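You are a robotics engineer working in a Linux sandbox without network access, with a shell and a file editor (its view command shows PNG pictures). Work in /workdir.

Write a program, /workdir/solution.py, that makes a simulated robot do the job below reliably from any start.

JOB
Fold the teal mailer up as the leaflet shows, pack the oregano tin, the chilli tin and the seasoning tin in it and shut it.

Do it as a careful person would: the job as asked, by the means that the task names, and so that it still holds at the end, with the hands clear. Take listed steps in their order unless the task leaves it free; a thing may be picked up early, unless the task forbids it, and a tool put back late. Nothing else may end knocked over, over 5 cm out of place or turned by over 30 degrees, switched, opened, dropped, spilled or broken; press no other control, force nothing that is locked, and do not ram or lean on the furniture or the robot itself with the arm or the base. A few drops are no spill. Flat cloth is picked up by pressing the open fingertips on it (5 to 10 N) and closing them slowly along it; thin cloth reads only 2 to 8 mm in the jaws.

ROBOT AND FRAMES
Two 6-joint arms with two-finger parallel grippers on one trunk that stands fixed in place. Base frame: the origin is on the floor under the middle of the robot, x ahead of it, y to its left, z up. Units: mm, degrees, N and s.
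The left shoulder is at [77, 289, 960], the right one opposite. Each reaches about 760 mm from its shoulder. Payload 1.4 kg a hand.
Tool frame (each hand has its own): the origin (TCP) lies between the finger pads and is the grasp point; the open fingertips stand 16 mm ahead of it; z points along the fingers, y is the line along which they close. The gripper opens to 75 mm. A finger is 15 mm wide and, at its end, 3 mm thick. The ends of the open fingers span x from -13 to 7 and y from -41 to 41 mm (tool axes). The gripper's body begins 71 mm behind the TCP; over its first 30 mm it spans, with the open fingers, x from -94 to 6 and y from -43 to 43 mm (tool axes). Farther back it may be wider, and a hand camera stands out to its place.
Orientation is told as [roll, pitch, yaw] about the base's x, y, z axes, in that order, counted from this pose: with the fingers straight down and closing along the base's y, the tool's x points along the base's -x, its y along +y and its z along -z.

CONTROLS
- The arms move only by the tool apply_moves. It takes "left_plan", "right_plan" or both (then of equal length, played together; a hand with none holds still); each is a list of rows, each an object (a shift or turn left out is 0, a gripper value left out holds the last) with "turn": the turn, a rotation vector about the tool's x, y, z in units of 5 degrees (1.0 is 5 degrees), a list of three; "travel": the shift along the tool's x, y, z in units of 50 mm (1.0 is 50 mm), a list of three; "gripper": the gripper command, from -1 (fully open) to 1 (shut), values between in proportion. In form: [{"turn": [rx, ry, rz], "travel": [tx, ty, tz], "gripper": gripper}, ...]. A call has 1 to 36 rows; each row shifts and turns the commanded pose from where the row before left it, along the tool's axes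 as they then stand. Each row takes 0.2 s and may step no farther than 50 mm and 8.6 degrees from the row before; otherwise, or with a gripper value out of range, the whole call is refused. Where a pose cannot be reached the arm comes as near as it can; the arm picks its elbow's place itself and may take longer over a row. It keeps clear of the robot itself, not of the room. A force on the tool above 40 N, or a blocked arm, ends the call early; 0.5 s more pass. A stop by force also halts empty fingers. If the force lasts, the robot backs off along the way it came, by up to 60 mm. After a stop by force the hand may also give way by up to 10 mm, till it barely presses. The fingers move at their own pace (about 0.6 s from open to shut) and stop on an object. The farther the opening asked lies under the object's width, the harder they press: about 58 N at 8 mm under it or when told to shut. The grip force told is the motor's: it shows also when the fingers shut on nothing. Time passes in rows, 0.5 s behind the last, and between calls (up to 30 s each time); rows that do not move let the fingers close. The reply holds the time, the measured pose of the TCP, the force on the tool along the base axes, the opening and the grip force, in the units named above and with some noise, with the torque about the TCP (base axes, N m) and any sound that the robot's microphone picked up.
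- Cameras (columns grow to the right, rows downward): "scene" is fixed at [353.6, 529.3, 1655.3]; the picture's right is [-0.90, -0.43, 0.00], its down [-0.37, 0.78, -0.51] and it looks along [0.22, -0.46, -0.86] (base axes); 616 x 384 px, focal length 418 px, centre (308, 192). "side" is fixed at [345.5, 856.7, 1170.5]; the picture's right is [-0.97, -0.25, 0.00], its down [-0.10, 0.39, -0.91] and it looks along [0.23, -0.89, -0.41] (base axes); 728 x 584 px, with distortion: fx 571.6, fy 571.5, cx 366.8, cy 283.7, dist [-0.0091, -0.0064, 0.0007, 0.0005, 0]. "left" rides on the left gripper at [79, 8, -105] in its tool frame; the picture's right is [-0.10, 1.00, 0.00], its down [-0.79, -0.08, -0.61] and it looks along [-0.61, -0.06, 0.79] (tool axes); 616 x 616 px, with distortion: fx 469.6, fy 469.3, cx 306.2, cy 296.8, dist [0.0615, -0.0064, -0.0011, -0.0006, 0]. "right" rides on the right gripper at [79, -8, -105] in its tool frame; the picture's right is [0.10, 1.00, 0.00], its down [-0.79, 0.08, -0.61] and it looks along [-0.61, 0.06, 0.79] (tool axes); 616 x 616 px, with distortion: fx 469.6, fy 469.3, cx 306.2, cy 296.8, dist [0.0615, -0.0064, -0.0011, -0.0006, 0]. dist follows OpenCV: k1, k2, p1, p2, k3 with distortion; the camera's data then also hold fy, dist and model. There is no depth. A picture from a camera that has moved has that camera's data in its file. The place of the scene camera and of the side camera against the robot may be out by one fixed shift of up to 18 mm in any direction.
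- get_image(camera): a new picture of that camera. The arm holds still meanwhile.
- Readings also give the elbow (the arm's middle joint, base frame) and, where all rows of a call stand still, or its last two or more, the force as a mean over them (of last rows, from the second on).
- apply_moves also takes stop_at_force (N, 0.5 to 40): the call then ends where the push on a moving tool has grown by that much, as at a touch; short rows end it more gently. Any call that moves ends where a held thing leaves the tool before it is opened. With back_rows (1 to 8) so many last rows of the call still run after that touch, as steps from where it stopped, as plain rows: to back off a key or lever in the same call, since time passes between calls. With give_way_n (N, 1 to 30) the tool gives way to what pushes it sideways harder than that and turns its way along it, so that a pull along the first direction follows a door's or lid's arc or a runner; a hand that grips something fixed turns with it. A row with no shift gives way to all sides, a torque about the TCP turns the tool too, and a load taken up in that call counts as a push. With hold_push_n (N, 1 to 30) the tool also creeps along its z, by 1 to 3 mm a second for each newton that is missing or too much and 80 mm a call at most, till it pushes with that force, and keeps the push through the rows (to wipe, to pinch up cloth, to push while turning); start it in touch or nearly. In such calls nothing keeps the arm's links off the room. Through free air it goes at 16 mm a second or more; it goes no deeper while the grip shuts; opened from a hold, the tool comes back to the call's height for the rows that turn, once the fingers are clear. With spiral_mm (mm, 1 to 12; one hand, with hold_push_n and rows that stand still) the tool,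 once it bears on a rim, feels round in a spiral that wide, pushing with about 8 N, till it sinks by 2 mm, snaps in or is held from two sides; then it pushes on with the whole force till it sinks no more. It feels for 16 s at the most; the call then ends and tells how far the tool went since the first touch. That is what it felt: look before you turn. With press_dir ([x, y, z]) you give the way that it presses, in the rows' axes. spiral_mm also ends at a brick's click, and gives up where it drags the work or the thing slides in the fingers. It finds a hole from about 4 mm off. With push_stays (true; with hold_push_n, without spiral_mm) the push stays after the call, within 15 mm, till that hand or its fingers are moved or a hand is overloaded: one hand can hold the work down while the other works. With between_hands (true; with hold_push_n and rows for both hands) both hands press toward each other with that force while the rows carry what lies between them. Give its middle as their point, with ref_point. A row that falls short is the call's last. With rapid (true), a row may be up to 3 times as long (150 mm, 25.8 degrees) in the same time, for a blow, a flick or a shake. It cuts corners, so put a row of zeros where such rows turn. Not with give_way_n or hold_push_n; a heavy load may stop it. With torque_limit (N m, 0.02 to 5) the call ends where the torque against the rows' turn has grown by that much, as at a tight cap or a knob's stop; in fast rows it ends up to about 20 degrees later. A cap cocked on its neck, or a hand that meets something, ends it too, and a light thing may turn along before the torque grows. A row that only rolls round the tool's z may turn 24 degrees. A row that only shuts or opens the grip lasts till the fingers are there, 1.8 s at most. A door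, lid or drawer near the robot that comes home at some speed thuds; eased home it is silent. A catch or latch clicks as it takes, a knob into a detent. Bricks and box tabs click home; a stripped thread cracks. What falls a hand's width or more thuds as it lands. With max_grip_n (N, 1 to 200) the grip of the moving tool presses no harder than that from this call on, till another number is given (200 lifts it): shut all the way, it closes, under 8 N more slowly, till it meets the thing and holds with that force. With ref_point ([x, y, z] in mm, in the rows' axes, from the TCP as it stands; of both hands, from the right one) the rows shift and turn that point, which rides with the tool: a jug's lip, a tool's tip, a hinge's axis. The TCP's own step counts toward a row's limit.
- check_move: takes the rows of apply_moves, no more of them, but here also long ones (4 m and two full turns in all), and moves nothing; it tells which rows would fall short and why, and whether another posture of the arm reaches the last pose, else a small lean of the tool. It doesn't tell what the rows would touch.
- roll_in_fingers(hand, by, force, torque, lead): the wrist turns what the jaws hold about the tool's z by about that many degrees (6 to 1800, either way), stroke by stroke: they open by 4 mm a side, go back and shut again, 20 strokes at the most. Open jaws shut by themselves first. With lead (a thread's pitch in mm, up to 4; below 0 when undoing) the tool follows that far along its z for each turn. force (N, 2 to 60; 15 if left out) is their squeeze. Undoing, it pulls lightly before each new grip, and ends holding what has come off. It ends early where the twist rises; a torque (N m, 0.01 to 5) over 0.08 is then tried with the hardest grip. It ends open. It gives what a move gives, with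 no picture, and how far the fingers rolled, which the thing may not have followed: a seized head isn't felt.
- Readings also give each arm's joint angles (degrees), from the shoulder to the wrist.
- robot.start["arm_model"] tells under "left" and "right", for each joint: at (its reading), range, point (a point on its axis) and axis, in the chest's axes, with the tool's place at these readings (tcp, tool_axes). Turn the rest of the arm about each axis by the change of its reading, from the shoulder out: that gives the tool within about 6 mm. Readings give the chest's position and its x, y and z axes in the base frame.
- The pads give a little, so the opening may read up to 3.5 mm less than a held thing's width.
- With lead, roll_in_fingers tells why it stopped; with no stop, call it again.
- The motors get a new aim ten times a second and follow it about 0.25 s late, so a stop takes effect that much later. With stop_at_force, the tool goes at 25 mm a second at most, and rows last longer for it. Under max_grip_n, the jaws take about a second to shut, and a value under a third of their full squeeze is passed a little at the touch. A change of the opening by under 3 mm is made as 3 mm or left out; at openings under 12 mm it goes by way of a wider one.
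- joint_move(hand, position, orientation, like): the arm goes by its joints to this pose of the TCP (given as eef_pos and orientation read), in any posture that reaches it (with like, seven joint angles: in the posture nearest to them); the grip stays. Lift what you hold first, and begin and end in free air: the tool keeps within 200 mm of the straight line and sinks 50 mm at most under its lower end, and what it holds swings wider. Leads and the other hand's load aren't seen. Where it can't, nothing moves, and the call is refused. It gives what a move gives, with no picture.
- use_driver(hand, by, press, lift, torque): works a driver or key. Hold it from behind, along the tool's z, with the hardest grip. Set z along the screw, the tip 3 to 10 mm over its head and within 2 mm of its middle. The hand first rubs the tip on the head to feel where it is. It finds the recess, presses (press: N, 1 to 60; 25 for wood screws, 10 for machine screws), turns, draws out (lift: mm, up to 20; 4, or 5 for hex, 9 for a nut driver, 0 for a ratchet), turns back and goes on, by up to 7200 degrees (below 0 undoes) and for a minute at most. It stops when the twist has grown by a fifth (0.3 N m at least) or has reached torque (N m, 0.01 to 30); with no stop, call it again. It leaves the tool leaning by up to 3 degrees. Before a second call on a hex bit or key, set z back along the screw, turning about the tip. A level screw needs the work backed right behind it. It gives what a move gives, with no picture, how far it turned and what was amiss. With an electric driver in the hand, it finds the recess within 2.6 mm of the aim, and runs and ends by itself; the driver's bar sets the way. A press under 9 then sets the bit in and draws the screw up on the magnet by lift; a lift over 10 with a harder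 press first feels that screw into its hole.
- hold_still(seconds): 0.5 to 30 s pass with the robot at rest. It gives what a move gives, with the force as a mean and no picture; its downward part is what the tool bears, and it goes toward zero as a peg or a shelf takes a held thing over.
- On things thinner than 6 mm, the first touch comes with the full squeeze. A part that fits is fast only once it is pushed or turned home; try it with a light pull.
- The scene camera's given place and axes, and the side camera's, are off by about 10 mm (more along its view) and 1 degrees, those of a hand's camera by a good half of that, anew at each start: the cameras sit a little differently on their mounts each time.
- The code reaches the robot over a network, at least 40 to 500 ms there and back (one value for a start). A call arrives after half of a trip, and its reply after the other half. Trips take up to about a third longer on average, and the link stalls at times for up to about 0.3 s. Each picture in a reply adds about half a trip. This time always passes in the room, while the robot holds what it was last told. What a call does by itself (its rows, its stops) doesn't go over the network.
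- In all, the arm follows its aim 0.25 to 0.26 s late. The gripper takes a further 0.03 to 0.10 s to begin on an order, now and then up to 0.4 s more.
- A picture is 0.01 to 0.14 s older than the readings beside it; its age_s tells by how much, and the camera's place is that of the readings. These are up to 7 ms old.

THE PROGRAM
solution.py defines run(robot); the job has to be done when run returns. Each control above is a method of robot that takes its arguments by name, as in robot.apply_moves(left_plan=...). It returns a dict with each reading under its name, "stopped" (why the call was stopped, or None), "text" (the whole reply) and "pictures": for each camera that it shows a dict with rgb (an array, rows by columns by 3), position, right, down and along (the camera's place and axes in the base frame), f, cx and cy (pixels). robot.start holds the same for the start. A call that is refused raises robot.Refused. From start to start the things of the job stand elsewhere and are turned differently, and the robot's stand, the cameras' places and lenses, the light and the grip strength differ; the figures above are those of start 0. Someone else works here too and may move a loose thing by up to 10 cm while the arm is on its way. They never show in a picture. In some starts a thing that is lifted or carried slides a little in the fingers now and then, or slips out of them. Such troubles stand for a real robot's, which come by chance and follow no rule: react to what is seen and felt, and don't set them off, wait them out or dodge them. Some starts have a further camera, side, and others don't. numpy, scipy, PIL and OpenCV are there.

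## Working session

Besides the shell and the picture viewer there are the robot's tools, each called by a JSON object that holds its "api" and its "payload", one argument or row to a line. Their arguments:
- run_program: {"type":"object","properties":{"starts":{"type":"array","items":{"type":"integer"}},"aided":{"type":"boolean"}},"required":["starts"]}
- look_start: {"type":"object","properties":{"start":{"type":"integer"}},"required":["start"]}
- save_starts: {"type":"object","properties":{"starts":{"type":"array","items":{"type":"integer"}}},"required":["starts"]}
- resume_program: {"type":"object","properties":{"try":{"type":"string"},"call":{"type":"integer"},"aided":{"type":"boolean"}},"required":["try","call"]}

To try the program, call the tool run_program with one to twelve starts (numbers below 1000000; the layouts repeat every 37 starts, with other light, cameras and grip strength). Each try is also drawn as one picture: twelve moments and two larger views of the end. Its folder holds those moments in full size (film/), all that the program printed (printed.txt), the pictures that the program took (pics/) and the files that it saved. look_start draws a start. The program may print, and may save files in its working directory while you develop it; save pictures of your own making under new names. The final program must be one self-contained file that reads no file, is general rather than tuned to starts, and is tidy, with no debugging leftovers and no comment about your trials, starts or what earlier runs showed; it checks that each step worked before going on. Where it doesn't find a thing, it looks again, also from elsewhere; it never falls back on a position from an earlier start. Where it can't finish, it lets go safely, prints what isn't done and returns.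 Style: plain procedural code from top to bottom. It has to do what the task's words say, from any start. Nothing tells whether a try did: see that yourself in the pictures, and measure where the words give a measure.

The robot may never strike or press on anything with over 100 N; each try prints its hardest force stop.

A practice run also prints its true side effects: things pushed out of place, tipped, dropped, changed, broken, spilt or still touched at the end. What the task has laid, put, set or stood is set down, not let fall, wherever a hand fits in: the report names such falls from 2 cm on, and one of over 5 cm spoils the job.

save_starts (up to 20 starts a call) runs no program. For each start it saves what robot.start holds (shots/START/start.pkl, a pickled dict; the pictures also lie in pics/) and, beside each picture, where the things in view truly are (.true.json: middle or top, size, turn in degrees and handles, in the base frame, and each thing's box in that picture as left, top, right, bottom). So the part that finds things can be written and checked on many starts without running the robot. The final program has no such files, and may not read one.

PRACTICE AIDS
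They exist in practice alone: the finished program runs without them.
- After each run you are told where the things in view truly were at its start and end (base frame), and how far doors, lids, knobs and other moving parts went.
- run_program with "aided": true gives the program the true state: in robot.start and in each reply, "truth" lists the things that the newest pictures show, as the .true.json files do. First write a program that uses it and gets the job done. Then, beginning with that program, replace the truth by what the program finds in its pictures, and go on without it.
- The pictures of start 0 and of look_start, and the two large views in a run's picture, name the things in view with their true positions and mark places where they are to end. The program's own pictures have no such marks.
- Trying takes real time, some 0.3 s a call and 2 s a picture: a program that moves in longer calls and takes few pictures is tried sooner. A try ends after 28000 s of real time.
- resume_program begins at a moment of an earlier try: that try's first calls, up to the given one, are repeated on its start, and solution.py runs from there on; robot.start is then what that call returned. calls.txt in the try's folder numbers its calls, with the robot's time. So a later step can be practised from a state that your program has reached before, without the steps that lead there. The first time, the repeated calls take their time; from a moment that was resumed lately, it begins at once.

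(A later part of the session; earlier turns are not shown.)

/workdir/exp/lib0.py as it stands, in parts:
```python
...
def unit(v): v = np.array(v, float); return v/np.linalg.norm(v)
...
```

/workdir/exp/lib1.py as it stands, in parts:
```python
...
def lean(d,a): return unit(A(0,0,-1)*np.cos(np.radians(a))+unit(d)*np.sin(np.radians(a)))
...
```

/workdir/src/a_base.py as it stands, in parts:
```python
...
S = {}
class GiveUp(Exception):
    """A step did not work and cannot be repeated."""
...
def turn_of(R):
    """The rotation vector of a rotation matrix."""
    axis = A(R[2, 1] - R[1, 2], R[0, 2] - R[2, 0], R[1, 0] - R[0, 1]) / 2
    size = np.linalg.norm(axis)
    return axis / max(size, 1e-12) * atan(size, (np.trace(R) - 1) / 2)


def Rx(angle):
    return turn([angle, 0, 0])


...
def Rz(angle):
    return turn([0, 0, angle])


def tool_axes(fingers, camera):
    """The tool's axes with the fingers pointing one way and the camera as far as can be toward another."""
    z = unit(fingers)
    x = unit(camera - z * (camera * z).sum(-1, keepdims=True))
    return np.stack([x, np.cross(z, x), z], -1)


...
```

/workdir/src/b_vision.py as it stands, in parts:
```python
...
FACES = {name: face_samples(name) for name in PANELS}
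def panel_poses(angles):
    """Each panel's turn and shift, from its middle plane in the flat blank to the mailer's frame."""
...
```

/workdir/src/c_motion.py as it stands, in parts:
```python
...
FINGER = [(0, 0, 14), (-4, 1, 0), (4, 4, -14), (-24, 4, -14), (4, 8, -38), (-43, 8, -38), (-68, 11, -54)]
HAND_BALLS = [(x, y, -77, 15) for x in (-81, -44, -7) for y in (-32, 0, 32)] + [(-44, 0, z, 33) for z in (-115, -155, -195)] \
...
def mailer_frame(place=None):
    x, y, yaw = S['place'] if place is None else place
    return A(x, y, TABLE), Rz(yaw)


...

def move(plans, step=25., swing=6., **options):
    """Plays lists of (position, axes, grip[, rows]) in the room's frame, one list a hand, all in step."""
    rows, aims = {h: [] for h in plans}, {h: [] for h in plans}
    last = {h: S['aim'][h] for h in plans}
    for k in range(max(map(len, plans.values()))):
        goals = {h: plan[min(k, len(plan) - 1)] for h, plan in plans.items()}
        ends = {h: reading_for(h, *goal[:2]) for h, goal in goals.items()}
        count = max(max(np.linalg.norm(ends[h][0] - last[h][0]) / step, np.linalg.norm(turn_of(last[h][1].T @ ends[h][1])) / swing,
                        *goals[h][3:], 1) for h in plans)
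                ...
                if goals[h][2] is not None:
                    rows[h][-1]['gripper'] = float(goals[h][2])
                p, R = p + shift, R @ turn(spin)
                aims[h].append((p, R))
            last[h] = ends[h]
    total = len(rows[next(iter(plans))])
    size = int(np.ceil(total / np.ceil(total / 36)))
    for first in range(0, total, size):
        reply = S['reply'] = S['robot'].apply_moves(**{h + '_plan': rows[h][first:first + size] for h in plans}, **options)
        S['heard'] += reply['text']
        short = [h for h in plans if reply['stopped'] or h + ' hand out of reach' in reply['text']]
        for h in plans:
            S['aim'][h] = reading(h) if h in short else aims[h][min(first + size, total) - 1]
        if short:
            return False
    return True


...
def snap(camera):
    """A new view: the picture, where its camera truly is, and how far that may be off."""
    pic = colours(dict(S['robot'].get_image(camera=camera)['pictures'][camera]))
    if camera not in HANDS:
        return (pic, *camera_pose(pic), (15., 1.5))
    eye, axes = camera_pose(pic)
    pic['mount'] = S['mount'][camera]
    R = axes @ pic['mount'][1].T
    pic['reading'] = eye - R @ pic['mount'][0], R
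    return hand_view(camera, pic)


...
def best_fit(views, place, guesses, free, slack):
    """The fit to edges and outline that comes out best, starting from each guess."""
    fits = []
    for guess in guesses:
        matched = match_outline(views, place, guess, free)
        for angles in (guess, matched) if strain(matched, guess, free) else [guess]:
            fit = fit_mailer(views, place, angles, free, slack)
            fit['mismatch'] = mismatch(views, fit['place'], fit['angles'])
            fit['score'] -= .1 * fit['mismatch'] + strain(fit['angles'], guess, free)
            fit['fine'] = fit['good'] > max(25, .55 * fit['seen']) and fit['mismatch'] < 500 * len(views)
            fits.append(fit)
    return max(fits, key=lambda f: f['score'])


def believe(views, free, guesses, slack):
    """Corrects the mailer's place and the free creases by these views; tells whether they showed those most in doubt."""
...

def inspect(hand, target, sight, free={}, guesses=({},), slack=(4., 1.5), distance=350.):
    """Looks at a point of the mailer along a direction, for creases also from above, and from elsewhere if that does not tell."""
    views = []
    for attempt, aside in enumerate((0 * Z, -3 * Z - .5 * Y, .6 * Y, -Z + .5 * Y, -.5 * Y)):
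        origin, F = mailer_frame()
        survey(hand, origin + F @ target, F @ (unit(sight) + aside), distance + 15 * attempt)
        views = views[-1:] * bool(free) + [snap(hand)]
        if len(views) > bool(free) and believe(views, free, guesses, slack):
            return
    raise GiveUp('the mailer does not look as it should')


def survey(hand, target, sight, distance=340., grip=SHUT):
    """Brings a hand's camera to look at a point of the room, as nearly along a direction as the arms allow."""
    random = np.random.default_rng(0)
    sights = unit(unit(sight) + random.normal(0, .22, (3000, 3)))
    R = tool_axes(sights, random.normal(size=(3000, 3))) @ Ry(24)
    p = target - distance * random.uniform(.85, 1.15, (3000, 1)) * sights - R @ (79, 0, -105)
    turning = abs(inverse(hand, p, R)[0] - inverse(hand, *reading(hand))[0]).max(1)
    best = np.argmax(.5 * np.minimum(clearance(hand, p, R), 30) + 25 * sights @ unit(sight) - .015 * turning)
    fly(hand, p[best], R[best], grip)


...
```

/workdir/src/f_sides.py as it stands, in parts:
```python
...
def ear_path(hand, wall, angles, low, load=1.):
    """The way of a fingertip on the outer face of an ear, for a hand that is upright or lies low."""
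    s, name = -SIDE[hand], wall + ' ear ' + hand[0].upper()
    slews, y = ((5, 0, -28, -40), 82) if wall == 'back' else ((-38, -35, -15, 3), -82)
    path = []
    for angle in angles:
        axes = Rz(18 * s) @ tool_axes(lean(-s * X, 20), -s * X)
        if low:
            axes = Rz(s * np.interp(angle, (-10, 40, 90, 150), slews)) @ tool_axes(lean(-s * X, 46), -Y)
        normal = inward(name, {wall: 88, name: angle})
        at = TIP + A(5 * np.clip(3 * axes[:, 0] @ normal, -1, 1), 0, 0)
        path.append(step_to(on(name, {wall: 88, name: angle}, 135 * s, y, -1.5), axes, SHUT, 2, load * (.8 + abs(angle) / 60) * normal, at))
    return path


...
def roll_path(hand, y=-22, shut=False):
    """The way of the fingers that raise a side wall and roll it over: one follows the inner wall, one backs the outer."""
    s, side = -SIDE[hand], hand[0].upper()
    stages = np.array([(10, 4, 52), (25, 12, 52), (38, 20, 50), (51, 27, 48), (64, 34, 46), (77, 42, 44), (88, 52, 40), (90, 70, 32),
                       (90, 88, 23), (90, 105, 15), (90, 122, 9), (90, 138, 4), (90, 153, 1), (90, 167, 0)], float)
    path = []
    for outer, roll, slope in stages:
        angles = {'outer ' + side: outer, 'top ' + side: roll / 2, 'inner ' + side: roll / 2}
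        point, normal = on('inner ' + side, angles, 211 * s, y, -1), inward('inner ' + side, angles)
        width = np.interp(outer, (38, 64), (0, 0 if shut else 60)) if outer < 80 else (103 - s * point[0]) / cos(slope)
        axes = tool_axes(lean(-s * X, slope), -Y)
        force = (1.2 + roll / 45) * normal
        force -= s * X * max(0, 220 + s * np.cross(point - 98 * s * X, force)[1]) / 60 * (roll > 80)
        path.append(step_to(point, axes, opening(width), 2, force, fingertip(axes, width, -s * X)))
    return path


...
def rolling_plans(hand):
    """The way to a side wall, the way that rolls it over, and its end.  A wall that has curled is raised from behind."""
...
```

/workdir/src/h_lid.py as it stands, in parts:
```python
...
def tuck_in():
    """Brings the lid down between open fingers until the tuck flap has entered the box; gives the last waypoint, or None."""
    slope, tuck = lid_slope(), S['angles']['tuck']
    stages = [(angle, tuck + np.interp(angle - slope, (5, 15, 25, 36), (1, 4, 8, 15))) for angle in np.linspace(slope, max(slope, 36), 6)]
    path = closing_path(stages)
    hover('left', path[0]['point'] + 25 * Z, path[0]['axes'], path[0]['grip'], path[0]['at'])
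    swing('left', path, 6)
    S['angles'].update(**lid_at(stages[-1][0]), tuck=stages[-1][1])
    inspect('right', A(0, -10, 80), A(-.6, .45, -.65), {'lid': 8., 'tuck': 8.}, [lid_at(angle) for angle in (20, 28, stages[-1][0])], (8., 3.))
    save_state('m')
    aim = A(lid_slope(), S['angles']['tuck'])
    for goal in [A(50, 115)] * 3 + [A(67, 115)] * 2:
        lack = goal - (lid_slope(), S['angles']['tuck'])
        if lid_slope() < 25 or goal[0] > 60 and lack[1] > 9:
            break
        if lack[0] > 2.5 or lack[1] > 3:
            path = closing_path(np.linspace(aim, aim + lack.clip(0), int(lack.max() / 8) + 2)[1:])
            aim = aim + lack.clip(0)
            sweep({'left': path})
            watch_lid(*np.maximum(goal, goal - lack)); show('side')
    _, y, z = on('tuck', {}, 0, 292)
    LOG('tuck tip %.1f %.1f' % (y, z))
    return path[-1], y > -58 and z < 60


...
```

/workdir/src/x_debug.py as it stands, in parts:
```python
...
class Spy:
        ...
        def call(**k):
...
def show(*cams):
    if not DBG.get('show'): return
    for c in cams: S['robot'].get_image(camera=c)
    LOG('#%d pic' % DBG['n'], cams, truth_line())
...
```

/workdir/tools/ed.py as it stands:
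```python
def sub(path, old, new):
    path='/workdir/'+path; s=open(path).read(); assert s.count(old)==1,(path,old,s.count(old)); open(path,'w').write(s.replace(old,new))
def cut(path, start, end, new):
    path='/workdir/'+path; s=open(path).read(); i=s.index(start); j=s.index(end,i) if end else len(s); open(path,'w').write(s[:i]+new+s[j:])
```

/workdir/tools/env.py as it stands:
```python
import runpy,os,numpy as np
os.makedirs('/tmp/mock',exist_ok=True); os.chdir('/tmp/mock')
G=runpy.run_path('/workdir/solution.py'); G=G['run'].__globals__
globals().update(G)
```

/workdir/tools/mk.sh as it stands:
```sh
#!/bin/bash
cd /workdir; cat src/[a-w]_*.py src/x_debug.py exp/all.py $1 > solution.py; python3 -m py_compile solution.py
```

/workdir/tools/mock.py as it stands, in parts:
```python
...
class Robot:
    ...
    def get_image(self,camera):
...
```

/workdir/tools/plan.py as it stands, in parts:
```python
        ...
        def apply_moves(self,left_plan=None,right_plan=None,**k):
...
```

```bash
cd /workdir && head -5 runs/061*/calls.txt; tail -3 runs/061*/calls.txt; cat runs/061*/printed.txt | head -30; cat runs/056*/printed.txt | head; cat tools/plan.py
```

```text
1 0.3 s get_image
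2 0.8 s get_image
3 1.3 s get_image
4 5.0 s apply_moves
5 7.3 s apply_moves
755 1943.3 s apply_moves
756 1943.7 s get_image
757 1948.7 s get_image
sideR ok #411 726s
gripR ok #415 44s
earsL ok #469 334s
sideL ok #514 269s
pack ok #581 197s
gripL ok #589 23s
wingR ok #632 333s
gripR2 ok #636 45s
wingL ok #679 319s
tuck ok #696 173s
FAILED shut GiveUp('the mailer does not look as it should') | M[435 122 741] y-84 t0 back=91 beL~90 beR~90 feL=90 feR=90 front=90 inL~94 inR=99 lid=62 outL~90 outR=90 topL=85 topR=80 tuck=72 wL=90 wR=90
front ok #172 129s
gripF ok #188 83s
FAILED sideR GiveUp('the right side wall does not lock') | M[451 101 742] y-103 t0 back=78 beL=-13 beR=88 feL=-11 feR=90 front=90 inR~100 lid=-14 outR~12 topR~81
"""usage: plan.py START... -- fast kinematic run of the stages after the layout, printing where make_way goes"""
import sys,pickle,collections,inspect as _i,io
from multiprocessing import Pool
exec(open('/workdir/tools/env.py').read().replace('globals().update(G)',''))
globals().update({k:v for k,v in G.items() if not k.startswith('__')})
from scipy.spatial.transform import Rotation as Rot
rooms=pickle.load(open('/workdir/an/rooms.pkl','rb')); L=pickle.load(open('/workdir/an/layouts.pkl','rb'))
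def body(p,R):
    P=p+HAND_POINTS@R.T; return np.maximum(P[:,0]-168,800-P[:,2]).min()/2
def one(s):
    out=[]; st=pickle.load(open(f'/workdir/shots/{s}/start.pkl','rb')); T=L[s]; cur=['']
    class Robot:
        class Refused(Exception): pass
        def __init__(self): self.start=st; self.pose={h:reading(h,st) for h in HANDS}; self.w={h:75. for h in HANDS}; self.n=0; self.tins={n:np.array(T[n]['centre'][:2]) for n in TINS}; self.held=None
        def reply(self):
            r={'stopped':None,'text':'','time':0,'pictures':{}}
            for h,(p,R) in self.pose.items():
                r[h+'_eef_pos']=p.tolist(); r[h+'_orientation']=Rot.from_matrix(R@np.diag([-1.,1,-1])).as_euler('xyz',degrees=True).tolist(); r[h+'_force']=[0,0,0]; r[h+'_width']=self.w[h]
            return r
        def apply_moves(self,left_plan=None,right_plan=None,**k):
            self.n+=1; fs=[]; f=sys._getframe()
            while f: fs.append(f.f_code.co_name); f=f.f_back
            for h,plan in (('left',left_plan),('right',right_plan)):
                if not plan: continue
                p,R=self.pose[h]; worst=(99,)
                for i,row in enumerate(plan):
                    t=np.array(row['travel'])*50; v=np.array(row['turn'])*5; assert np.linalg.norm(t)<=50 and np.linalg.norm(v)<=8.6
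                    p=p+R@t; R=R@turn(v); q,m=inverse(h,p,R); worst=min(worst,(round(float(min(m,body(p,R)))),'body' if body(p,R)<m else q.round().tolist()),key=lambda a:a[0])
                    if 'gripper' in row:
                        self.w[h]=(1-row['gripper'])*37.5
                        if self.w[h]<1 and 'grip_wall' in fs and S['angles'].get('outer '+h[0].upper(),0)>80: self.w[h]=9
                if worst[0]<0: out.append('   !! %s %s %s'%(h,worst,'<'.join(n for n in fs[1:6] if n not in('move','sweep'))))
                self.pose[h]=(p,R)
            p,R=true_pose('right',*self.pose['right']); pad=p+R@PAD
            for n,c in self.tins.items():
                if self.held==n or (np.linalg.norm(pad[:2]-c)<8 and pad[2]<770 and 'pack' in fs):
                    self.held=n if self.w['right']<50 else None
                    if self.held: self.w['right']=45; self.tins[n]=pad[:2]
            return self.reply()
        def hold_still(self,seconds): return self.reply()
    r=Robot(); begin(r); S['error']={h:ERROR_MEAN*0 for h in HANDS}; cnt=collections.Counter()
    def look(hand,free={},guesses=({},),slack=0):
        fs=[]; f=sys._getframe()
        while f: fs.append(f.f_code.co_name); f=f.f_back
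        A_=S['angles']
        for n in free: A_.setdefault(n,0.)
        if 'prise' in fs: cnt['p']+=1; A_.update({'lid':5*cnt['p']-5.})
        elif 'tip_back' in fs: A_['floor']=10
        elif 'make_way' in fs: pass
        elif 'watch_lid' in fs: A_.update(guesses[-1])
        elif 'shut_lid' in fs and 'tuck_in' not in fs and 'look_lid' not in fs: A_.update(guesses[-1])
        elif 'build_side' in fs:
            if any(n.startswith('outer') for n in guesses[-1]): A_.update(guesses[0] if len(guesses)==5 else guesses[-1])
            if 'back' in guesses[-1]: A_['back']=86
        return True
    def spot_tin(view,name,near,reach): S['tins'][name]=r.tins[name].copy(); return True
    def log(*a):
        if a[0] in('make_way','grasp') or (a[0]=='   fly' and float(a[4][5:])>2): out.append(' '.join(map(str,a)))
    nop=lambda *a,**k:None
    G.update(believe=look,snap=nop,spot_tin=spot_tin,LOG=log,show=nop,save_state=nop,truth_line=lambda:'',follow_holder=lambda:S.update(rest=reading(S['holder'][0])),given=lambda p:np.zeros(3),
             swing=lambda hand,path,most:braced(hand,path))
    edge,taken,tall=rooms[s]; set_room(taken,tall); S.update(edge=edge,tins={n:c.copy() for n,c in r.tins.items()})
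    m=T['teal mailer']; S['place']=A(*m['centre'][:2],m['yaw']); sc=fitness(PLACES,wall_plans()); S['place']=PLACES[np.argmax(np.minimum(sc,24)-.015*apart(PLACES,S['place']))]
    out.append('#### %d edge %d start %s'%(s,edge,S['place'])); park('left',SHUT); park('right',SHUT)
    for name,step in stage_list()[2:]:
        out.append('= '+name)
        try: step()
        except GiveUp as e: out.append('FAILED %r'%e); break
    return '\n'.join(out)+'\ncalls %d'%r.n
if __name__=='__main__':
    with Pool(min(2,len(sys.argv)-1)) as p:
        for t in p.map(one,list(map(int,sys.argv[1:]))): print(t)
```

```bash
cd /workdir && python3 - <<'P'
import re,collections,numpy as np
L=[l.split() for l in open(__import__('glob').glob('runs/061*/calls.txt')[0])]
t=np.array([float(l[1]) for l in L]); k=[l[3] for l in L]; d=np.diff(t,prepend=0)
c=collections.defaultdict(list)
for i in range(1,len(L)): c[(k[i-1],k[i])].append(d[i])
for a,v in c.items(): print(a,len(v),'sum %.0f mean %.1f'%(sum(v),np.mean(v)))
P
ls -la --time-style=full-iso runs/061*/ | grep -v 'fit_\|look_' | head -30; cat src/d_place.py | sed -n 1,226p
```

```text
('get_image', 'get_image') 3 sum 6 mean 2.0
('get_image', 'apply_moves') 154 sum 733 mean 4.8
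('apply_moves', 'apply_moves') 425 sum 1037 mean 2.4
('apply_moves', 'get_image') 150 sum 52 mean 0.3
('apply_moves', 'hold_still') 12 sum 87 mean 7.3
('hold_still', 'get_image') 4 sum 1 mean 0.3
('hold_still', 'apply_moves') 8 sum 32 mean 3.9
total 29512
drwxr-xr-x  4 agent agent    4096 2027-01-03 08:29:03.052682989 +0000 .
drwxr-xr-x 65 agent agent    4096 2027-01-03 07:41:10.224812004 +0000 ..
-rw-r--r--  1 agent agent   18045 1970-01-01 00:00:00.000000000 +0000 calls.txt
drwxr-xr-x  2 agent agent    4096 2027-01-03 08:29:03.004682991 +0000 film
-rw-r--r--  1 agent agent 1521348 1970-01-01 00:00:00.000000000 +0000 film.png
-rw-r--r--  1 agent agent   88818 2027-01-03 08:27:48.752686325 +0000 log.txt
drwxr-xr-x  2 agent agent    4096 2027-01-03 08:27:57.208227064 +0000 pics
-rw-r--r--  1 agent agent     389 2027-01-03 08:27:48.752686325 +0000 printed.txt
-rw-r--r--  1 agent agent  104054 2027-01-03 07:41:10.231568807 +0000 solution.py
-rw-r--r--  1 agent agent  824749 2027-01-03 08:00:16.199753984 +0000 state_earsL.pkl
-rw-r--r--  1 agent agent  905769 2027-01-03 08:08:24.927743898 +0000 state_gripL.pkl
-rw-r--r--  1 agent agent  789130 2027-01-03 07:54:42.147033872 +0000 state_gripR.pkl
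-rw-r--r--  1 agent agent  936390 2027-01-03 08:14:42.959440463 +0000 state_gripR2.pkl
-rw-r--r--  1 agent agent 1001002 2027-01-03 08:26:14.759706648 +0000 state_m.pkl
-rw-r--r--  1 agent agent  987343 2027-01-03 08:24:35.095259632 +0000 state_n.pkl
-rw-r--r--  1 agent agent  901463 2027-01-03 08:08:02.319693859 +0000 state_pack.pkl
-rw-r--r--  1 agent agent  859321 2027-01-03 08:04:44.947891727 +0000 state_sideL.pkl
-rw-r--r--  1 agent agent  785825 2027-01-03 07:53:58.278671203 +0000 state_sideR.pkl
-rw-r--r--  1 agent agent  973161 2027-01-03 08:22:55.171836682 +0000 state_tuck.pkl
-rw-r--r--  1 agent agent  963569 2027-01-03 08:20:01.783494367 +0000 state_wingL.pkl
-rw-r--r--  1 agent agent  933090 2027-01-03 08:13:58.082763629 +0000 state_wingR.pkl
-rw-r--r--  1 agent agent  575857 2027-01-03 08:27:48.752686325 +0000 trace.pkl


# ---------------------------------------------------------------- moving the mailer about

CELL = 5.
GRID = A(500, 80), 600
CELLS = GRID[0] + np.dstack(np.meshgrid(*[np.arange(-GRID[1], GRID[1] + 1, CELL)] * 2))


def room_at(points, low=True):
    """How far points are, seen from above, from anything on the table or, where they are not low, from anything tall."""
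    index = np.int32(np.clip(np.round((points[..., :2] - GRID[0] + GRID[1]) / CELL), 0, len(CELLS) - 1))
    return S['room'][np.where(low, 0, 1), index[..., 1], index[..., 0]]


def set_room(taken, tall):
    depth = lambda layer: cv2.distanceTransform(np.uint8(layer), cv2.DIST_L2, 5) * CELL
    S['room'] = np.array([depth(~layer) - depth(layer) for layer in (taken, tall)])


def map_room(views):
    """Maps the table's near edge and what stands on the table: all that has not the colour of the table round the blank."""
    outline = cKDTree(placed(S['place'], np.concatenate(list(FACES.values())))).query(CELLS)[0]
    bare = seen = 0
    for own in views.values():
        tints, clear = [], []
        for pic, eye, axes, _ in own:
            rgb = cv2.GaussianBlur(np.float32(pic['rgb']), (0, 0), 1.5) + 1
            laid = lambda layer: top_view(pic, eye, axes, layer, *GRID, CELL, TABLE)
            tints.append(laid(np.log(rgb[..., ::2] / rgb[..., 1:2])))
            clear.append((laid(1 - pic['robot']) > .99) & (np.linalg.norm(CELLS - eye[:2], axis=-1) < 2.2 * (eye[2] - TABLE)))
        tints, clear = np.array(tints), np.array(clear)
        table = np.median(tints[clear & (outline > 15) & (outline < 60) & (CELLS[..., 0] > S['place'][0])], 0)
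        bare = bare + (clear & (np.linalg.norm(tints - table, axis=-1) < .55 * np.linalg.norm(table))).sum(0)
        seen = seen + clear.sum(0)
    free = bare > .4 * seen
    x, known = CELLS[0, :, 0], (seen > 0) & (outline > 15) & (abs(CELLS[..., 1] - 150) < 400)
    S['edge'] = x[(x < S['place'][0]) & ((free & known).sum(0) < .5 * known.sum(0) + 2)].max()
    taken = cv2.morphologyEx(np.uint8(~free & (outline > 15) & (x > S['edge'] + 15)), cv2.MORPH_OPEN, np.ones((4, 4), np.uint8)) > 0
    tall = taken & (x > S['place'][0] + 120)
    taken |= x < 100
    for spot in S['tins'].values():
        tall &= np.linalg.norm(CELLS - spot, axis=-1) > 100
    set_room(taken, tall)


def placed(places, points):
    """Where points of the mailer's frame lie on the table for each of many places."""
    c, s = cos(places[..., 2:]), sin(places[..., 2:])
    return np.stack([places[..., :1] + c * points[..., 0] - s * points[..., 1], places[..., 1:2] + s * points[..., 0] + c * points[..., 1]], -1)


def card_points(angles, every=3):
    """Points along the rims of all panels, in the mailer's frame."""
    return np.concatenate([EDGES[name][0][::every] @ R.T + t for name, (R, t) in panel_poses(angles).items()])


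def room_for(places, points):
    """How much room the mailer has at each of many places, to other things and to the table's edge."""
    return np.minimum(room_at(placed(places, points), points[:, 2] < 35).min(-1), places[..., 0] - S['edge'] - 60)


def reach(hand, places, plan):
    """The least room to its limits that a hand has along waypoints, for each of many places of the mailer."""
    c, s, zero = cos(places[:, 2]), sin(places[:, 2]), np.zeros(len(places))
    F = np.stack([c, -s, zero, s, c, zero, zero, zero, zero + 1], -1).reshape(-1, 3, 3)
    least = np.inf
    for w in plan:
        p, R = np.c_[places[:, :2], zero + TABLE] + F @ (w['point'] - w['axes'] @ w['at']), F @ w['axes']
        points = p[:, None] + np.r_[HAND_POINTS, [w['at']]] @ np.swapaxes(R, 1, 2)
        room = room_at(points, points[..., 2] < TABLE + 35).min(-1)
        least = np.minimum(least, np.minimum(margin(hand, p, R), room))
    return least


PLACES = np.stack(np.meshgrid(np.arange(260, 581, 15.), np.arange(0, 381, 15.), np.arange(-130, 25, 7.)), -1).reshape(-1, 3)


def fitness(places, plans):
    """The least room that the mailer and the hands with these waypoints have, for each of many places."""
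    return np.min([room_for(places, card_points(S['angles'], 5))] + [reach(hand, places, plan) for hand, plan in plans.items()], 0)


def apart(places, goal):
    return np.hypot(*(places[..., :2] - goal[:2]).T).T + 2.2 * abs(wrap(places[..., 2] - goal[2]))


def pushes():
    """Pushes on the flat blank's rim: the point, its outward normal, and the blank's places on the way, in its own frame."""
    points, normals, cut = (np.concatenate([EDGES[name][k][1::3] for name in PANELS]) for k in range(3))
    outlines = [np.float32(panel[3]) for panel in PANELS.values()]
    outside = lambda p: -max(cv2.pointPolygonTest(outline, tuple(p), True) for outline in outlines)
    centre, radius = A(0, 48), 160.
    found = []
    for point, normal in zip(points[cut, :2], normals[cut, :2]):
        if outside(point + 24 * normal) > 22 and all(abs(outside(point + 8 * normal + s * normal[::-1] * (1, -1)) - 8) < 1.5 for s in (-9, 9)):
            for slant in (-25, 0, 25):
                force, arm = -Rz(slant)[:2, :2] @ normal, point - centre
                spin = (arm[0] * force[1] - arm[1] * force[0]) / radius ** 2 + 1e-7
                speed = np.linalg.norm(force + spin * A(-arm[1], arm[0]))
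                pivot = centre + A(-force[1], force[0]) / spin
                yaws = np.degrees(spin / speed) * np.arange(0, 201, 20.)
                found.append((point, normal, np.array([[*(pivot - Rz(yaw)[:2, :2] @ pivot), yaw] for yaw in yaws])))
    return map(np.array, zip(*found))


def pushing_pose(hand, places, point, normal, side, off=4., height=0.):
    """The TCP poses with the shut fingers' flat side at a point of the rim, leaning along the rim where the reach needs it."""
    level = lambda xy: np.concatenate([xy, 0 * xy[..., :1]], -1)
    tip = level(placed(places, (point + off * normal)[..., None, :])[..., 0, :]) + (TABLE + height) * Z
    out = level(placed(places * (0, 0, 1), normal[..., None, :])[..., 0, :])
    along, arm = np.cross(Z, out), level((tip - shoulder(hand))[..., :2])
    far = np.clip((np.linalg.norm(arm, axis=-1, keepdims=True) - 420) / 250, 0, .35)
    R = tool_axes(-Z - .12 * out + far * along * (along * unit(arm)).sum(-1, keepdims=True), side * along)
    return tip - R @ TIP, R


def best_push(goal):
    """The first of up to three pushes that bring the flat blank nearest to a place."""
    points, normals, ways = pushes()
    rim = card_points({}, 4)
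    least = min(8, room_for(S['place'], rim))
    beam, best = [(S['place'], None, 0.)], (apart(S['place'], goal), None)
    for depth in range(3):
        ends = []
        for place, first, spent in beam:
            places = np.dstack([placed(place, ways[..., :2].reshape(-1, 2)).reshape(*ways.shape[:2], 2), place[2] + ways[..., 2]])
            fine = room_for(places, rim) >= least
            for hand, side in ((h, s) for h in HANDS for s in (1, -1)):
                p, R = pushing_pose(hand, places, points[:, None], normals[:, None], side, 10.)
                able = fine & (room_at(p) > 25) & (p[..., 0] > S['edge'] + 8) & (margin(hand, p, R) > 6)
                costs = np.where(np.minimum.accumulate(able, 1), apart(places, goal), np.inf)
                costs = costs[:, 1:] + spent + 12 + .6 * np.arange(len(ways[0]) - 1)
                for k in np.argsort(costs, None)[:100]:
                    i, j = np.unravel_index(k, costs.shape)
                    ends.append((costs[i, j], places[i, j + 1], first or (hand, points[i], normals[i], side, places[i, :j + 2]), spent + 12 + .6 * j))
        beam = []
        for cost, place, first, spent in sorted(ends, key=lambda end: end[0]):
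            if cost < best[0]:
                best = cost, first
            if np.isfinite(cost) and len(beam) < 14 and all(apart(place, other[0]) > 45 for other in beam):
                beam.append((place, first, spent))
    return best[1]


def push(hand, point, normal, side, way):
    """Pushes the flat blank by its rim with the shut fingertips, which slide lightly on the table."""
    def pose(place, off, height, press=0., drag=0.):
        force = -press * Z - drag * Rz(place[2]) @ A(*normal, 0)
        return (*bearing(hand, *pushing_pose(hand, place, point, normal, side, off, height), force), SHUT)

    fly(hand, *pose(way[0], 12, 50)[:2], SHUT)
    move({hand: [pose(way[0], 12, 8), (*pose(way[0], 12, 0, 2), 3)] + [(*pose(place, 3, 0, 2, 2), 2) for place in way]
          + [(*pose(way[-1], 12, 3), 3), pose(way[-1], 18, 60)]})
    S['place'] = way[-1]


def find_blank():
    """Finds the flat blank in all cameras, and then more exactly from above."""
    _, x, y, yaw = match_blank([snap(camera) for camera in ('scene', 'left', 'right')], (420, 120), 300, np.arange(-180, 180, 5), 8.)
    S['place'] = A(x, y, yaw)
    beyond = CELLS[..., 0] > placed(S['place'], card_points({}))[:, 0].max() - 15
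    set_room(beyond, beyond)
    park('right', SHUT)
    fly('left', A(min(x, 400) - 20, y, TABLE + 200), tool_axes(lean(X, 5), -X), SHUT)
    view = snap('left')
    _, x, y, yaw = match_blank([view], S['place'][:2], 100, yaw + np.arange(-16, 17, 2), 4.)
    fit = fit_mailer([view], A(x, y, yaw), {})
    S['place'] = fit['place']
    LOG('blank', S['place'], fit['good'], fit['seen'], truth_line())
    return fit['good'] > max(60, .6 * fit['seen'])


def see_blank(hand='left'):
    inspect(hand, A(0, 50, 0), Rz(-S['place'][2]) @ A(.25, 0, -1), slack=(15., 6.), distance=400.)


def get_bearings():
    """Calibrates both arms on the blank, anew if it was moved meanwhile, and maps the table and the tins."""
    for _ in range(4):
        S['error'] = {hand: ERROR_MEAN.copy() for hand in HANDS}
        if find_blank() and calibrate('left') and park('left') and calibrate('right') and park('right'):
            place = S['place']
            see_blank()
            if apart(S['place'], place) < 7:
                break
        park('left')
    else:
        raise GiveUp('the blank is not found')
    shift = np.mean([S['error'][hand][18:20] for hand in HANDS], 0)
    for hand in HANDS:
        S['error'][hand][18:20] -= shift
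    S['place'][:2] -= shift
    for hand, spots in (('left', ((580, 130), (560, 450), (300, 450))), ('right', ((300, -150), (450, -280), (600, -130)))):
        for spot in spots:
            survey(hand, A(*spot, TABLE), A((spot[0] - 280) / 600, 0, -1), 400.)
            S['pictures'][hand].append(snap(hand)[0])
        park(hand)
    views = {hand: [hand_view(hand, pic) for pic in S['pictures'].pop(hand)] for hand in HANDS}
    for name in TINS:
        spot, score = max((match_tin(view, name, A(500, -180), 300) for view in views['right'][-3:]), key=lambda match: match[1])
        LOG(name, spot, '%.2f' % score, DBG['T'].get(name, {}).get('centre'))
        if score > .24:
            S['tins'][name] = spot
    map_room(views); DRAW(views)


def lay_out(plans):
    """Pushes the flat blank to a place where the hands can follow these waypoints."""
    scores = fitness(PLACES, plans)
    goal = PLACES[np.argmax(np.minimum(scores, 24) - .015 * apart(PLACES, S['place']))]
    LOG('goal', goal, 'best %.1f' % scores.max(), 'edge', S['edge'])
    for attempt in range(18):
        see_blank()
        LOG('at', S['place'], '%.1f' % fitness(S['place'][None], plans)[0])
        if fitness(S['place'][None], plans)[0] > min(10, scores.max() - 4) - attempt / 3:
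            return
        stroke = best_push(goal)
        if stroke is None:
            return
        LOG('push', stroke[0], stroke[1], stroke[2], stroke[3], stroke[4][-1], len(stroke[4]))
        if stroke[0] == 'right':
            park('left')
        push(*stroke)
        if stroke[0] == 'right':
            park('right')
```

```bash
cd /workdir && cp -r src an/src_061 && cat > /tmp/e.py <<'P'
exec(open('/workdir/tools/ed.py').read())
C,F,H='src/c_motion.py','src/f_sides.py','src/h_lid.py'
# sounds from every call
sub(C,'''def move(plans,''','''def call(control, **arguments):
    """Uses one of the robot's controls, and notes what was heard meanwhile."""
    reply = getattr(S['robot'], control)(**arguments)
    S['heard'] += reply['text']
    if control != 'get_image':
        S['reply'] = reply
    return reply


def move(plans,''')
sub(C,'''reply = S['reply'] = S['robot'].apply_moves(**{h + '_plan': rows[h][first:first + size] for h in plans}, **options)
        S['heard'] += reply['text']
''','''reply = call('apply_moves', **{h + '_plan': rows[h][first:first + size] for h in plans}, **options)
''')
sub(C,"S['robot'].get_image(camera=camera)","call('get_image', camera=camera)")
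import re
for p in ('src/e_fold.py',F,H):
    s=open(p).read(); s=re.sub(r"S\['reply'\] = S\['robot'\].hold_still\(seconds=(\d+)\)",r"call('hold_still', seconds=\1)",s); s=re.sub(r"\n +show\('side'\)","",s); s=s.replace("; show('side')",""); open(p,'w').write(s)
s=open('src/g_tins.py').read(); open('src/g_tins.py','w').write(re.sub(r"\n +show\('side'\)","",s))
sub(C,"500 * len(views)","700 * len(views)")
cut(C,"def inspect(","def survey(",'''def inspect(hand, target, sight, free={}, guesses=({},), slack=(4., 1.5), distance=350., above=True):
    """Looks at a point of the mailer along a direction, for creases also from above, and from elsewhere if that does not tell."""
    views, pairs = [], bool(free) and above
    asides = (-3 * Z - .5 * Y, .6 * Y, -Z + .5 * Y, -.5 * Y) if above else (.3 * Y, .25 * Z, -.25 * Y)
    for attempt, aside in enumerate((0 * Z, *asides)):
        origin, F = mailer_frame()
        survey(hand, origin + F @ target, F @ (unit(sight) + aside), distance + 15 * attempt)
        views = views[-1:] * pairs + [snap(hand)]
        if len(views) > pairs and believe(views, free, guesses, slack):
            return
    raise GiveUp('the mailer does not look as it should')


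''')
# ears: lean away from the lid at the end
sub(F,'''        axes = Rz(18 * s) @ tool_axes(lean(-s * X, 20), -s * X)
''','''        axes = Rx(np.interp(angle, (50, 130), (0, 20 * (wall == 'back')))) @ Rz(18 * s) @ tool_axes(lean(-s * X, 20), -s * X)
''')
sub(F,'''        axes = tool_axes(lean(-s * X, slope), -Y)
        force = (1.2''','''        axes = Rx(np.interp(slope, (5, 35), (12, 0))) @ tool_axes(lean(-s * X, slope), -Y)
        force = (1.2''')
P
python3 /tmp/e.py; cat tools/ed.py tools/env.py; tools/mk.sh exp/full.py; cat > /tmp/c.py <<'P'
exec(open('/workdir/tools/env.py').read())
def gap(w,angles,names):
    width=37.5*(1-(w['grip'] if w['grip'] is not None else 1))
    local=np.array([(x,s*(width/2+t),z,3) for s in(-1,1) for x,t,z in FINGER[2:]]+HAND_BALLS); R=w['axes']; p=w['point']-R@w['at']
    B=p+local[:,:3]@R.T; out={}
    P=panel_poses(angles)
    for n in names:
        d=cKDTree(FACES[n]@P[n][0].T+P[n][1]).query(B)[0]-local[:,3]; out[n]='%d(%d)'%(d.min(),d.argmin())
    return out
for lid in (-17,-5):
  S['angles']={'back':88,'front':90,'lid':lid,'front ear L':88,'outer R':90,'top R':80,'inner R':100}
  for low in (0,1):
    print('lid',lid,'low',low)
    for a in (-38,-5,30,60,90,110,130,150):
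        w=ear_path('left','back',[a],low)[0]; print(a,gap(w,{**S['angles'],'back ear L':max(a,-13)},['lid','wing L','back ear L','front ear L','back','tuck']))
S['angles'].update({'lid':-12,'back':88})
for w in roll_path('left')[4:]+rolling_plans('left')[2]: print(w['point'],gap(w,S['angles'],['lid','wing L','front']))
P
python3 /tmp/c.py
```

```text
def sub(path, old, new):
    path='/workdir/'+path; s=open(path).read(); assert s.count(old)==1,(path,old,s.count(old)); open(path,'w').write(s.replace(old,new))
def cut(path, start, end, new):
    path='/workdir/'+path; s=open(path).read(); i=s.index(start); j=s.index(end,i) if end else len(s); open(path,'w').write(s[:i]+new+s[j:])
import runpy,os,numpy as np
os.makedirs('/tmp/mock',exist_ok=True); os.chdir('/tmp/mock')
G=runpy.run_path('/workdir/solution.py'); G=G['run'].__globals__
globals().update(G)
lid -17 low 0
-38 {'lid': '0(24)', 'wing L': '1(24)', 'back ear L': '11(5)', 'front ear L': '90(5)', 'back': '36(5)', 'tuck': '0(24)'}
-5 {'lid': '19(24)', 'wing L': '16(24)', 'back ear L': '0(5)', 'front ear L': '82(5)', 'back': '45(0)', 'tuck': '22(24)'}
30 {'lid': '40(24)', 'wing L': '9(16)', 'back ear L': '6(5)', 'front ear L': '63(5)', 'back': '43(0)', 'tuck': '43(24)'}
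60 {'lid': '47(16)', 'wing L': '0(16)', 'back ear L': '9(5)', 'front ear L': '42(5)', 'back': '39(0)', 'tuck': '63(24)'}
90 {'lid': '36(16)', 'wing L': '13(16)', 'back ear L': '10(0)', 'front ear L': '21(5)', 'back': '37(0)', 'tuck': '75(16)'}
110 {'lid': '30(16)', 'wing L': '8(13)', 'back ear L': '9(0)', 'front ear L': '16(5)', 'back': '34(1)', 'tuck': '71(16)'}
130 {'lid': '25(16)', 'wing L': '6(13)', 'back ear L': '10(0)', 'front ear L': '23(5)', 'back': '24(1)', 'tuck': '67(16)'}
150 {'lid': '14(16)', 'wing L': '-1(13)', 'back ear L': '7(0)', 'front ear L': '30(18)', 'back': '13(1)', 'tuck': '58(16)'}
lid -17 low 1
-38 {'lid': '62(0)', 'wing L': '21(16)', 'back ear L': '14(5)', 'front ear L': '101(0)', 'back': '53(0)', 'tuck': '92(16)'}
-5 {'lid': '66(0)', 'wing L': '22(16)', 'back ear L': '3(0)', 'front ear L': '89(0)', 'back': '55(0)', 'tuck': '99(13)'}
30 {'lid': '62(1)', 'wing L': '22(13)', 'back ear L': '10(0)', 'front ear L': '68(0)', 'back': '52(1)', 'tuck': '96(13)'}
60 {'lid': '55(1)', 'wing L': '17(13)', 'back ear L': '14(0)', 'front ear L': '45(0)', 'back': '44(1)', 'tuck': '98(13)'}
90 {'lid': '48(1)', 'wing L': '22(10)', 'back ear L': '17(0)', 'front ear L': '22(0)', 'back': '37(1)', 'tuck': '99(13)'}
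110 {'lid': '39(1)', 'wing L': '12(10)', 'back ear L': '18(0)', 'front ear L': '11(5)', 'back': '29(1)', 'tuck': '93(13)'}
130 {'lid': '31(1)', 'wing L': '4(10)', 'back ear L': '17(1)', 'front ear L': '10(7)', 'back': '23(1)', 'tuck': '86(10)'}
150 {'lid': '23(1)', 'wing L': '-3(10)', 'back ear L': '11(1)', 'front ear L': '11(7)', 'back': '17(1)', 'tuck': '79(10)'}
lid -5 low 0
-38 {'lid': '-22(24)', 'wing L': '-13(24)', 'back ear L': '11(5)', 'front ear L': '90(5)', 'back': '36(5)', 'tuck': '-22(24)'}
-5 {'lid': '-1(24)', 'wing L': '-3(24)', 'back ear L': '0(5)', 'front ear L': '82(5)', 'back': '45(0)', 'tuck': '2(24)'}
30 {'lid': '18(24)', 'wing L': '15(16)', 'back ear L': '6(5)', 'front ear L': '63(5)', 'back': '43(0)', 'tuck': '20(24)'}
60 {'lid': '39(24)', 'wing L': '-4(16)', 'back ear L': '9(5)', 'front ear L': '42(5)', 'back': '39(0)', 'tuck': '39(24)'}
90 {'lid': '31(16)', 'wing L': '3(16)', 'back ear L': '10(0)', 'front ear L': '21(5)', 'back': '37(0)', 'tuck': '66(24)'}
110 {'lid': '23(16)', 'wing L': '0(13)', 'back ear L': '9(0)', 'front ear L': '16(5)', 'back': '34(1)', 'tuck': '62(16)'}
130 {'lid': '16(16)', 'wing L': '-2(13)', 'back ear L': '10(0)', 'front ear L': '23(5)', 'back': '24(1)', 'tuck': '57(16)'}
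150 {'lid': '4(16)', 'wing L': '-11(13)', 'back ear L': '7(0)', 'front ear L': '30(18)', 'back': '13(1)', 'tuck': '50(16)'}
lid -5 low 1
-38 {'lid': '63(0)', 'wing L': '30(16)', 'back ear L': '14(5)', 'front ear L': '101(0)', 'back': '53(0)', 'tuck': '98(16)'}
-5 {'lid': '66(0)', 'wing L': '25(16)', 'back ear L': '3(0)', 'front ear L': '89(0)', 'back': '55(0)', 'tuck': '103(16)'}
30 {'lid': '62(1)', 'wing L': '22(16)', 'back ear L': '10(0)', 'front ear L': '68(0)', 'back': '52(1)', 'tuck': '101(13)'}
60 {'lid': '55(1)', 'wing L': '15(13)', 'back ear L': '14(0)', 'front ear L': '45(0)', 'back': '44(1)', 'tuck': '96(13)'}
90 {'lid': '48(1)', 'wing L': '17(13)', 'back ear L': '17(0)', 'front ear L': '22(0)', 'back': '37(1)', 'tuck': '93(13)'}
110 {'lid': '39(1)', 'wing L': '11(10)', 'back ear L': '18(0)', 'front ear L': '11(5)', 'back': '29(1)', 'tuck': '85(13)'}
130 {'lid': '31(1)', 'wing L': '0(10)', 'back ear L': '17(1)', 'front ear L': '10(7)', 'back': '23(1)', 'tuck': '77(13)'}
150 {'lid': '23(1)', 'wing L': '-8(10)', 'back ear L': '11(1)', 'front ear L': '11(7)', 'back': '17(1)', 'tuck': '70(13)'}
[-123.4  -22.   107.6] {'lid': '85(4)', 'wing L': '43(4)', 'front': '86(0)'}
[-92.9 -22.  108.3] {'lid': '58(4)', 'wing L': '23(10)', 'front': '73(5)'}
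[-66.5 -22.  100.1] {'lid': '29(10)', 'wing L': '9(11)', 'front': '49(5)'}
[-54.9 -22.   87. ] {'lid': '17(10)', 'wing L': '9(11)', 'front': '43(5)'}
[-50.8 -22.   73.2] {'lid': '18(10)', 'wing L': '10(12)', 'front': '40(5)'}
[-50.9 -22.   59.8] {'lid': '23(11)', 'wing L': '16(12)', 'front': '35(0)'}
[-54.8 -22.   47. ] {'lid': '24(11)', 'wing L': '21(12)', 'front': '27(0)'}
[-61.5 -22.   36.6] {'lid': '25(11)', 'wing L': '24(12)', 'front': '24(0)'}
[-70.2 -22.   28.9] {'lid': '24(11)', 'wing L': '24(12)', 'front': '24(0)'}
[-79.7 -22.   24. ] {'lid': '23(10)', 'wing L': '23(12)', 'front': '22(2)'}
[-85. -22.   5.] {'lid': '19(11)', 'wing L': '18(12)', 'front': '19(7)'}
[-85. -22.  85.] {'lid': '38(11)', 'wing L': '39(11)', 'front': '53(5)'}
```

```bash
cd /workdir && cat > /tmp/c2.py <<'P'
exec(open('/workdir/tools/env.py').read())
import itertools
local=np.array([(x,s*(t),z,3) for s in(-1,1) for x,t,z in FINGER[2:]]+HAND_BALLS)
S['angles']={'back':88,'front':90,'lid':-8,'front ear L':88,'outer R':90,'top R':80,'inner R':100}; s=-1
for low in (0,1):
  for a in (-38,-5,30,60,90,120,150):
    w=ear_path('left','back',[a],low)[0]; P=panel_poses({**S['angles'],'back ear L':max(a,-13)})
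    T=lambda ns:cKDTree(np.concatenate([FACES[n]@P[n][0].T+P[n][1] for n in ns])); t1=T(['lid','wing L','front ear L','back','tuck','front']); t2=T(['back ear L'])
    res=[]
    for rake,slew,slant in itertools.product(range(0,41,5),range(-45,46,9),range(0,51,10)):
        R=Rx(rake)@Rz(s*slew)@tool_axes(lean(-s*X,slant),-Y if low else -s*X); p=w['point']-R@w['at']; B=p+local[:,:3]@R.T
        c=min((t1.query(B)[0]-local[:,3]).min(),(t2.query(B)[0]-local[:,3]).min()+9,(B[:,2]-local[:,3]).min()-5)
        dev=np.linalg.norm(turn_of(R@w['axes'].T)); res.append((round(min(c,14)-.2*dev,1),round(c),rake,slew,slant))
    print(low,a,sorted(res)[::-1][:3])
P
python3 /tmp/c2.py | sed 's/np.float64//g'
```

```text
0 -38 [((10.9), 14, 15, 18, 30), ((10.6), 15, 15, 27, 30), ((9.5), 16, 15, 36, 30)]
0 -5 [((9.0), 10, 5, 18, 20), ((8.3), 10, 10, 18, 20), ((8.2), 13, 10, 9, 40)]
0 30 [((13.7), 14, 0, 18, 20), ((12.1), 16, 5, 18, 30), ((12.0), 18, 0, 18, 30)]
0 60 [((11.4), 18, 5, 9, 30), ((11.2), 20, 10, 9, 30), ((11.2), 18, 0, 9, 30)]
0 90 [((12.3), 13, 15, 18, 20), ((12.0), 18, 20, 18, 20), ((11.9), 18, 15, 9, 20)]
0 120 [((12.1), 16, 20, 9, 20), ((11.6), 14, 25, 9, 20), ((11.4), 16, 20, 9, 30)]
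0 150 [((10.4), 14, 30, 9, 10), ((9.9), 16, 20, 0, 10), ((9.9), 13, 30, 9, 20)]
1 -38 [((12.9), 25, 0, 9, 50), ((12.7), 22, 0, 0, 50), ((12.6), 23, 5, 9, 50)]
1 -5 [((12.7), 14, 0, 9, 50), ((11.2), 16, 0, 18, 50), ((11.2), 13, 5, 9, 50)]
1 30 [((13.2), 20, 0, 0, 50), ((12.8), 15, 0, 0, 40), ((12.7), 19, 5, 0, 50)]
1 60 [((13.1), 21, 0, -9, 50), ((12.5), 22, 5, -9, 50), ((12.4), 24, 0, -18, 50)]
1 90 [((13.2), 23, 0, -27, 50), ((12.4), 22, 5, -27, 50), ((12.2), 20, 0, -36, 50)]
1 120 [((7.8), 14, 25, -45, 10), ((7.0), 8, 0, -36, 50), ((6.6), 15, 35, -45, 0)]
1 150 [((7.6), 14, 30, -27, 20), ((7.0), 10, 15, -45, 40), ((6.7), 13, 35, -45, 0)]
```

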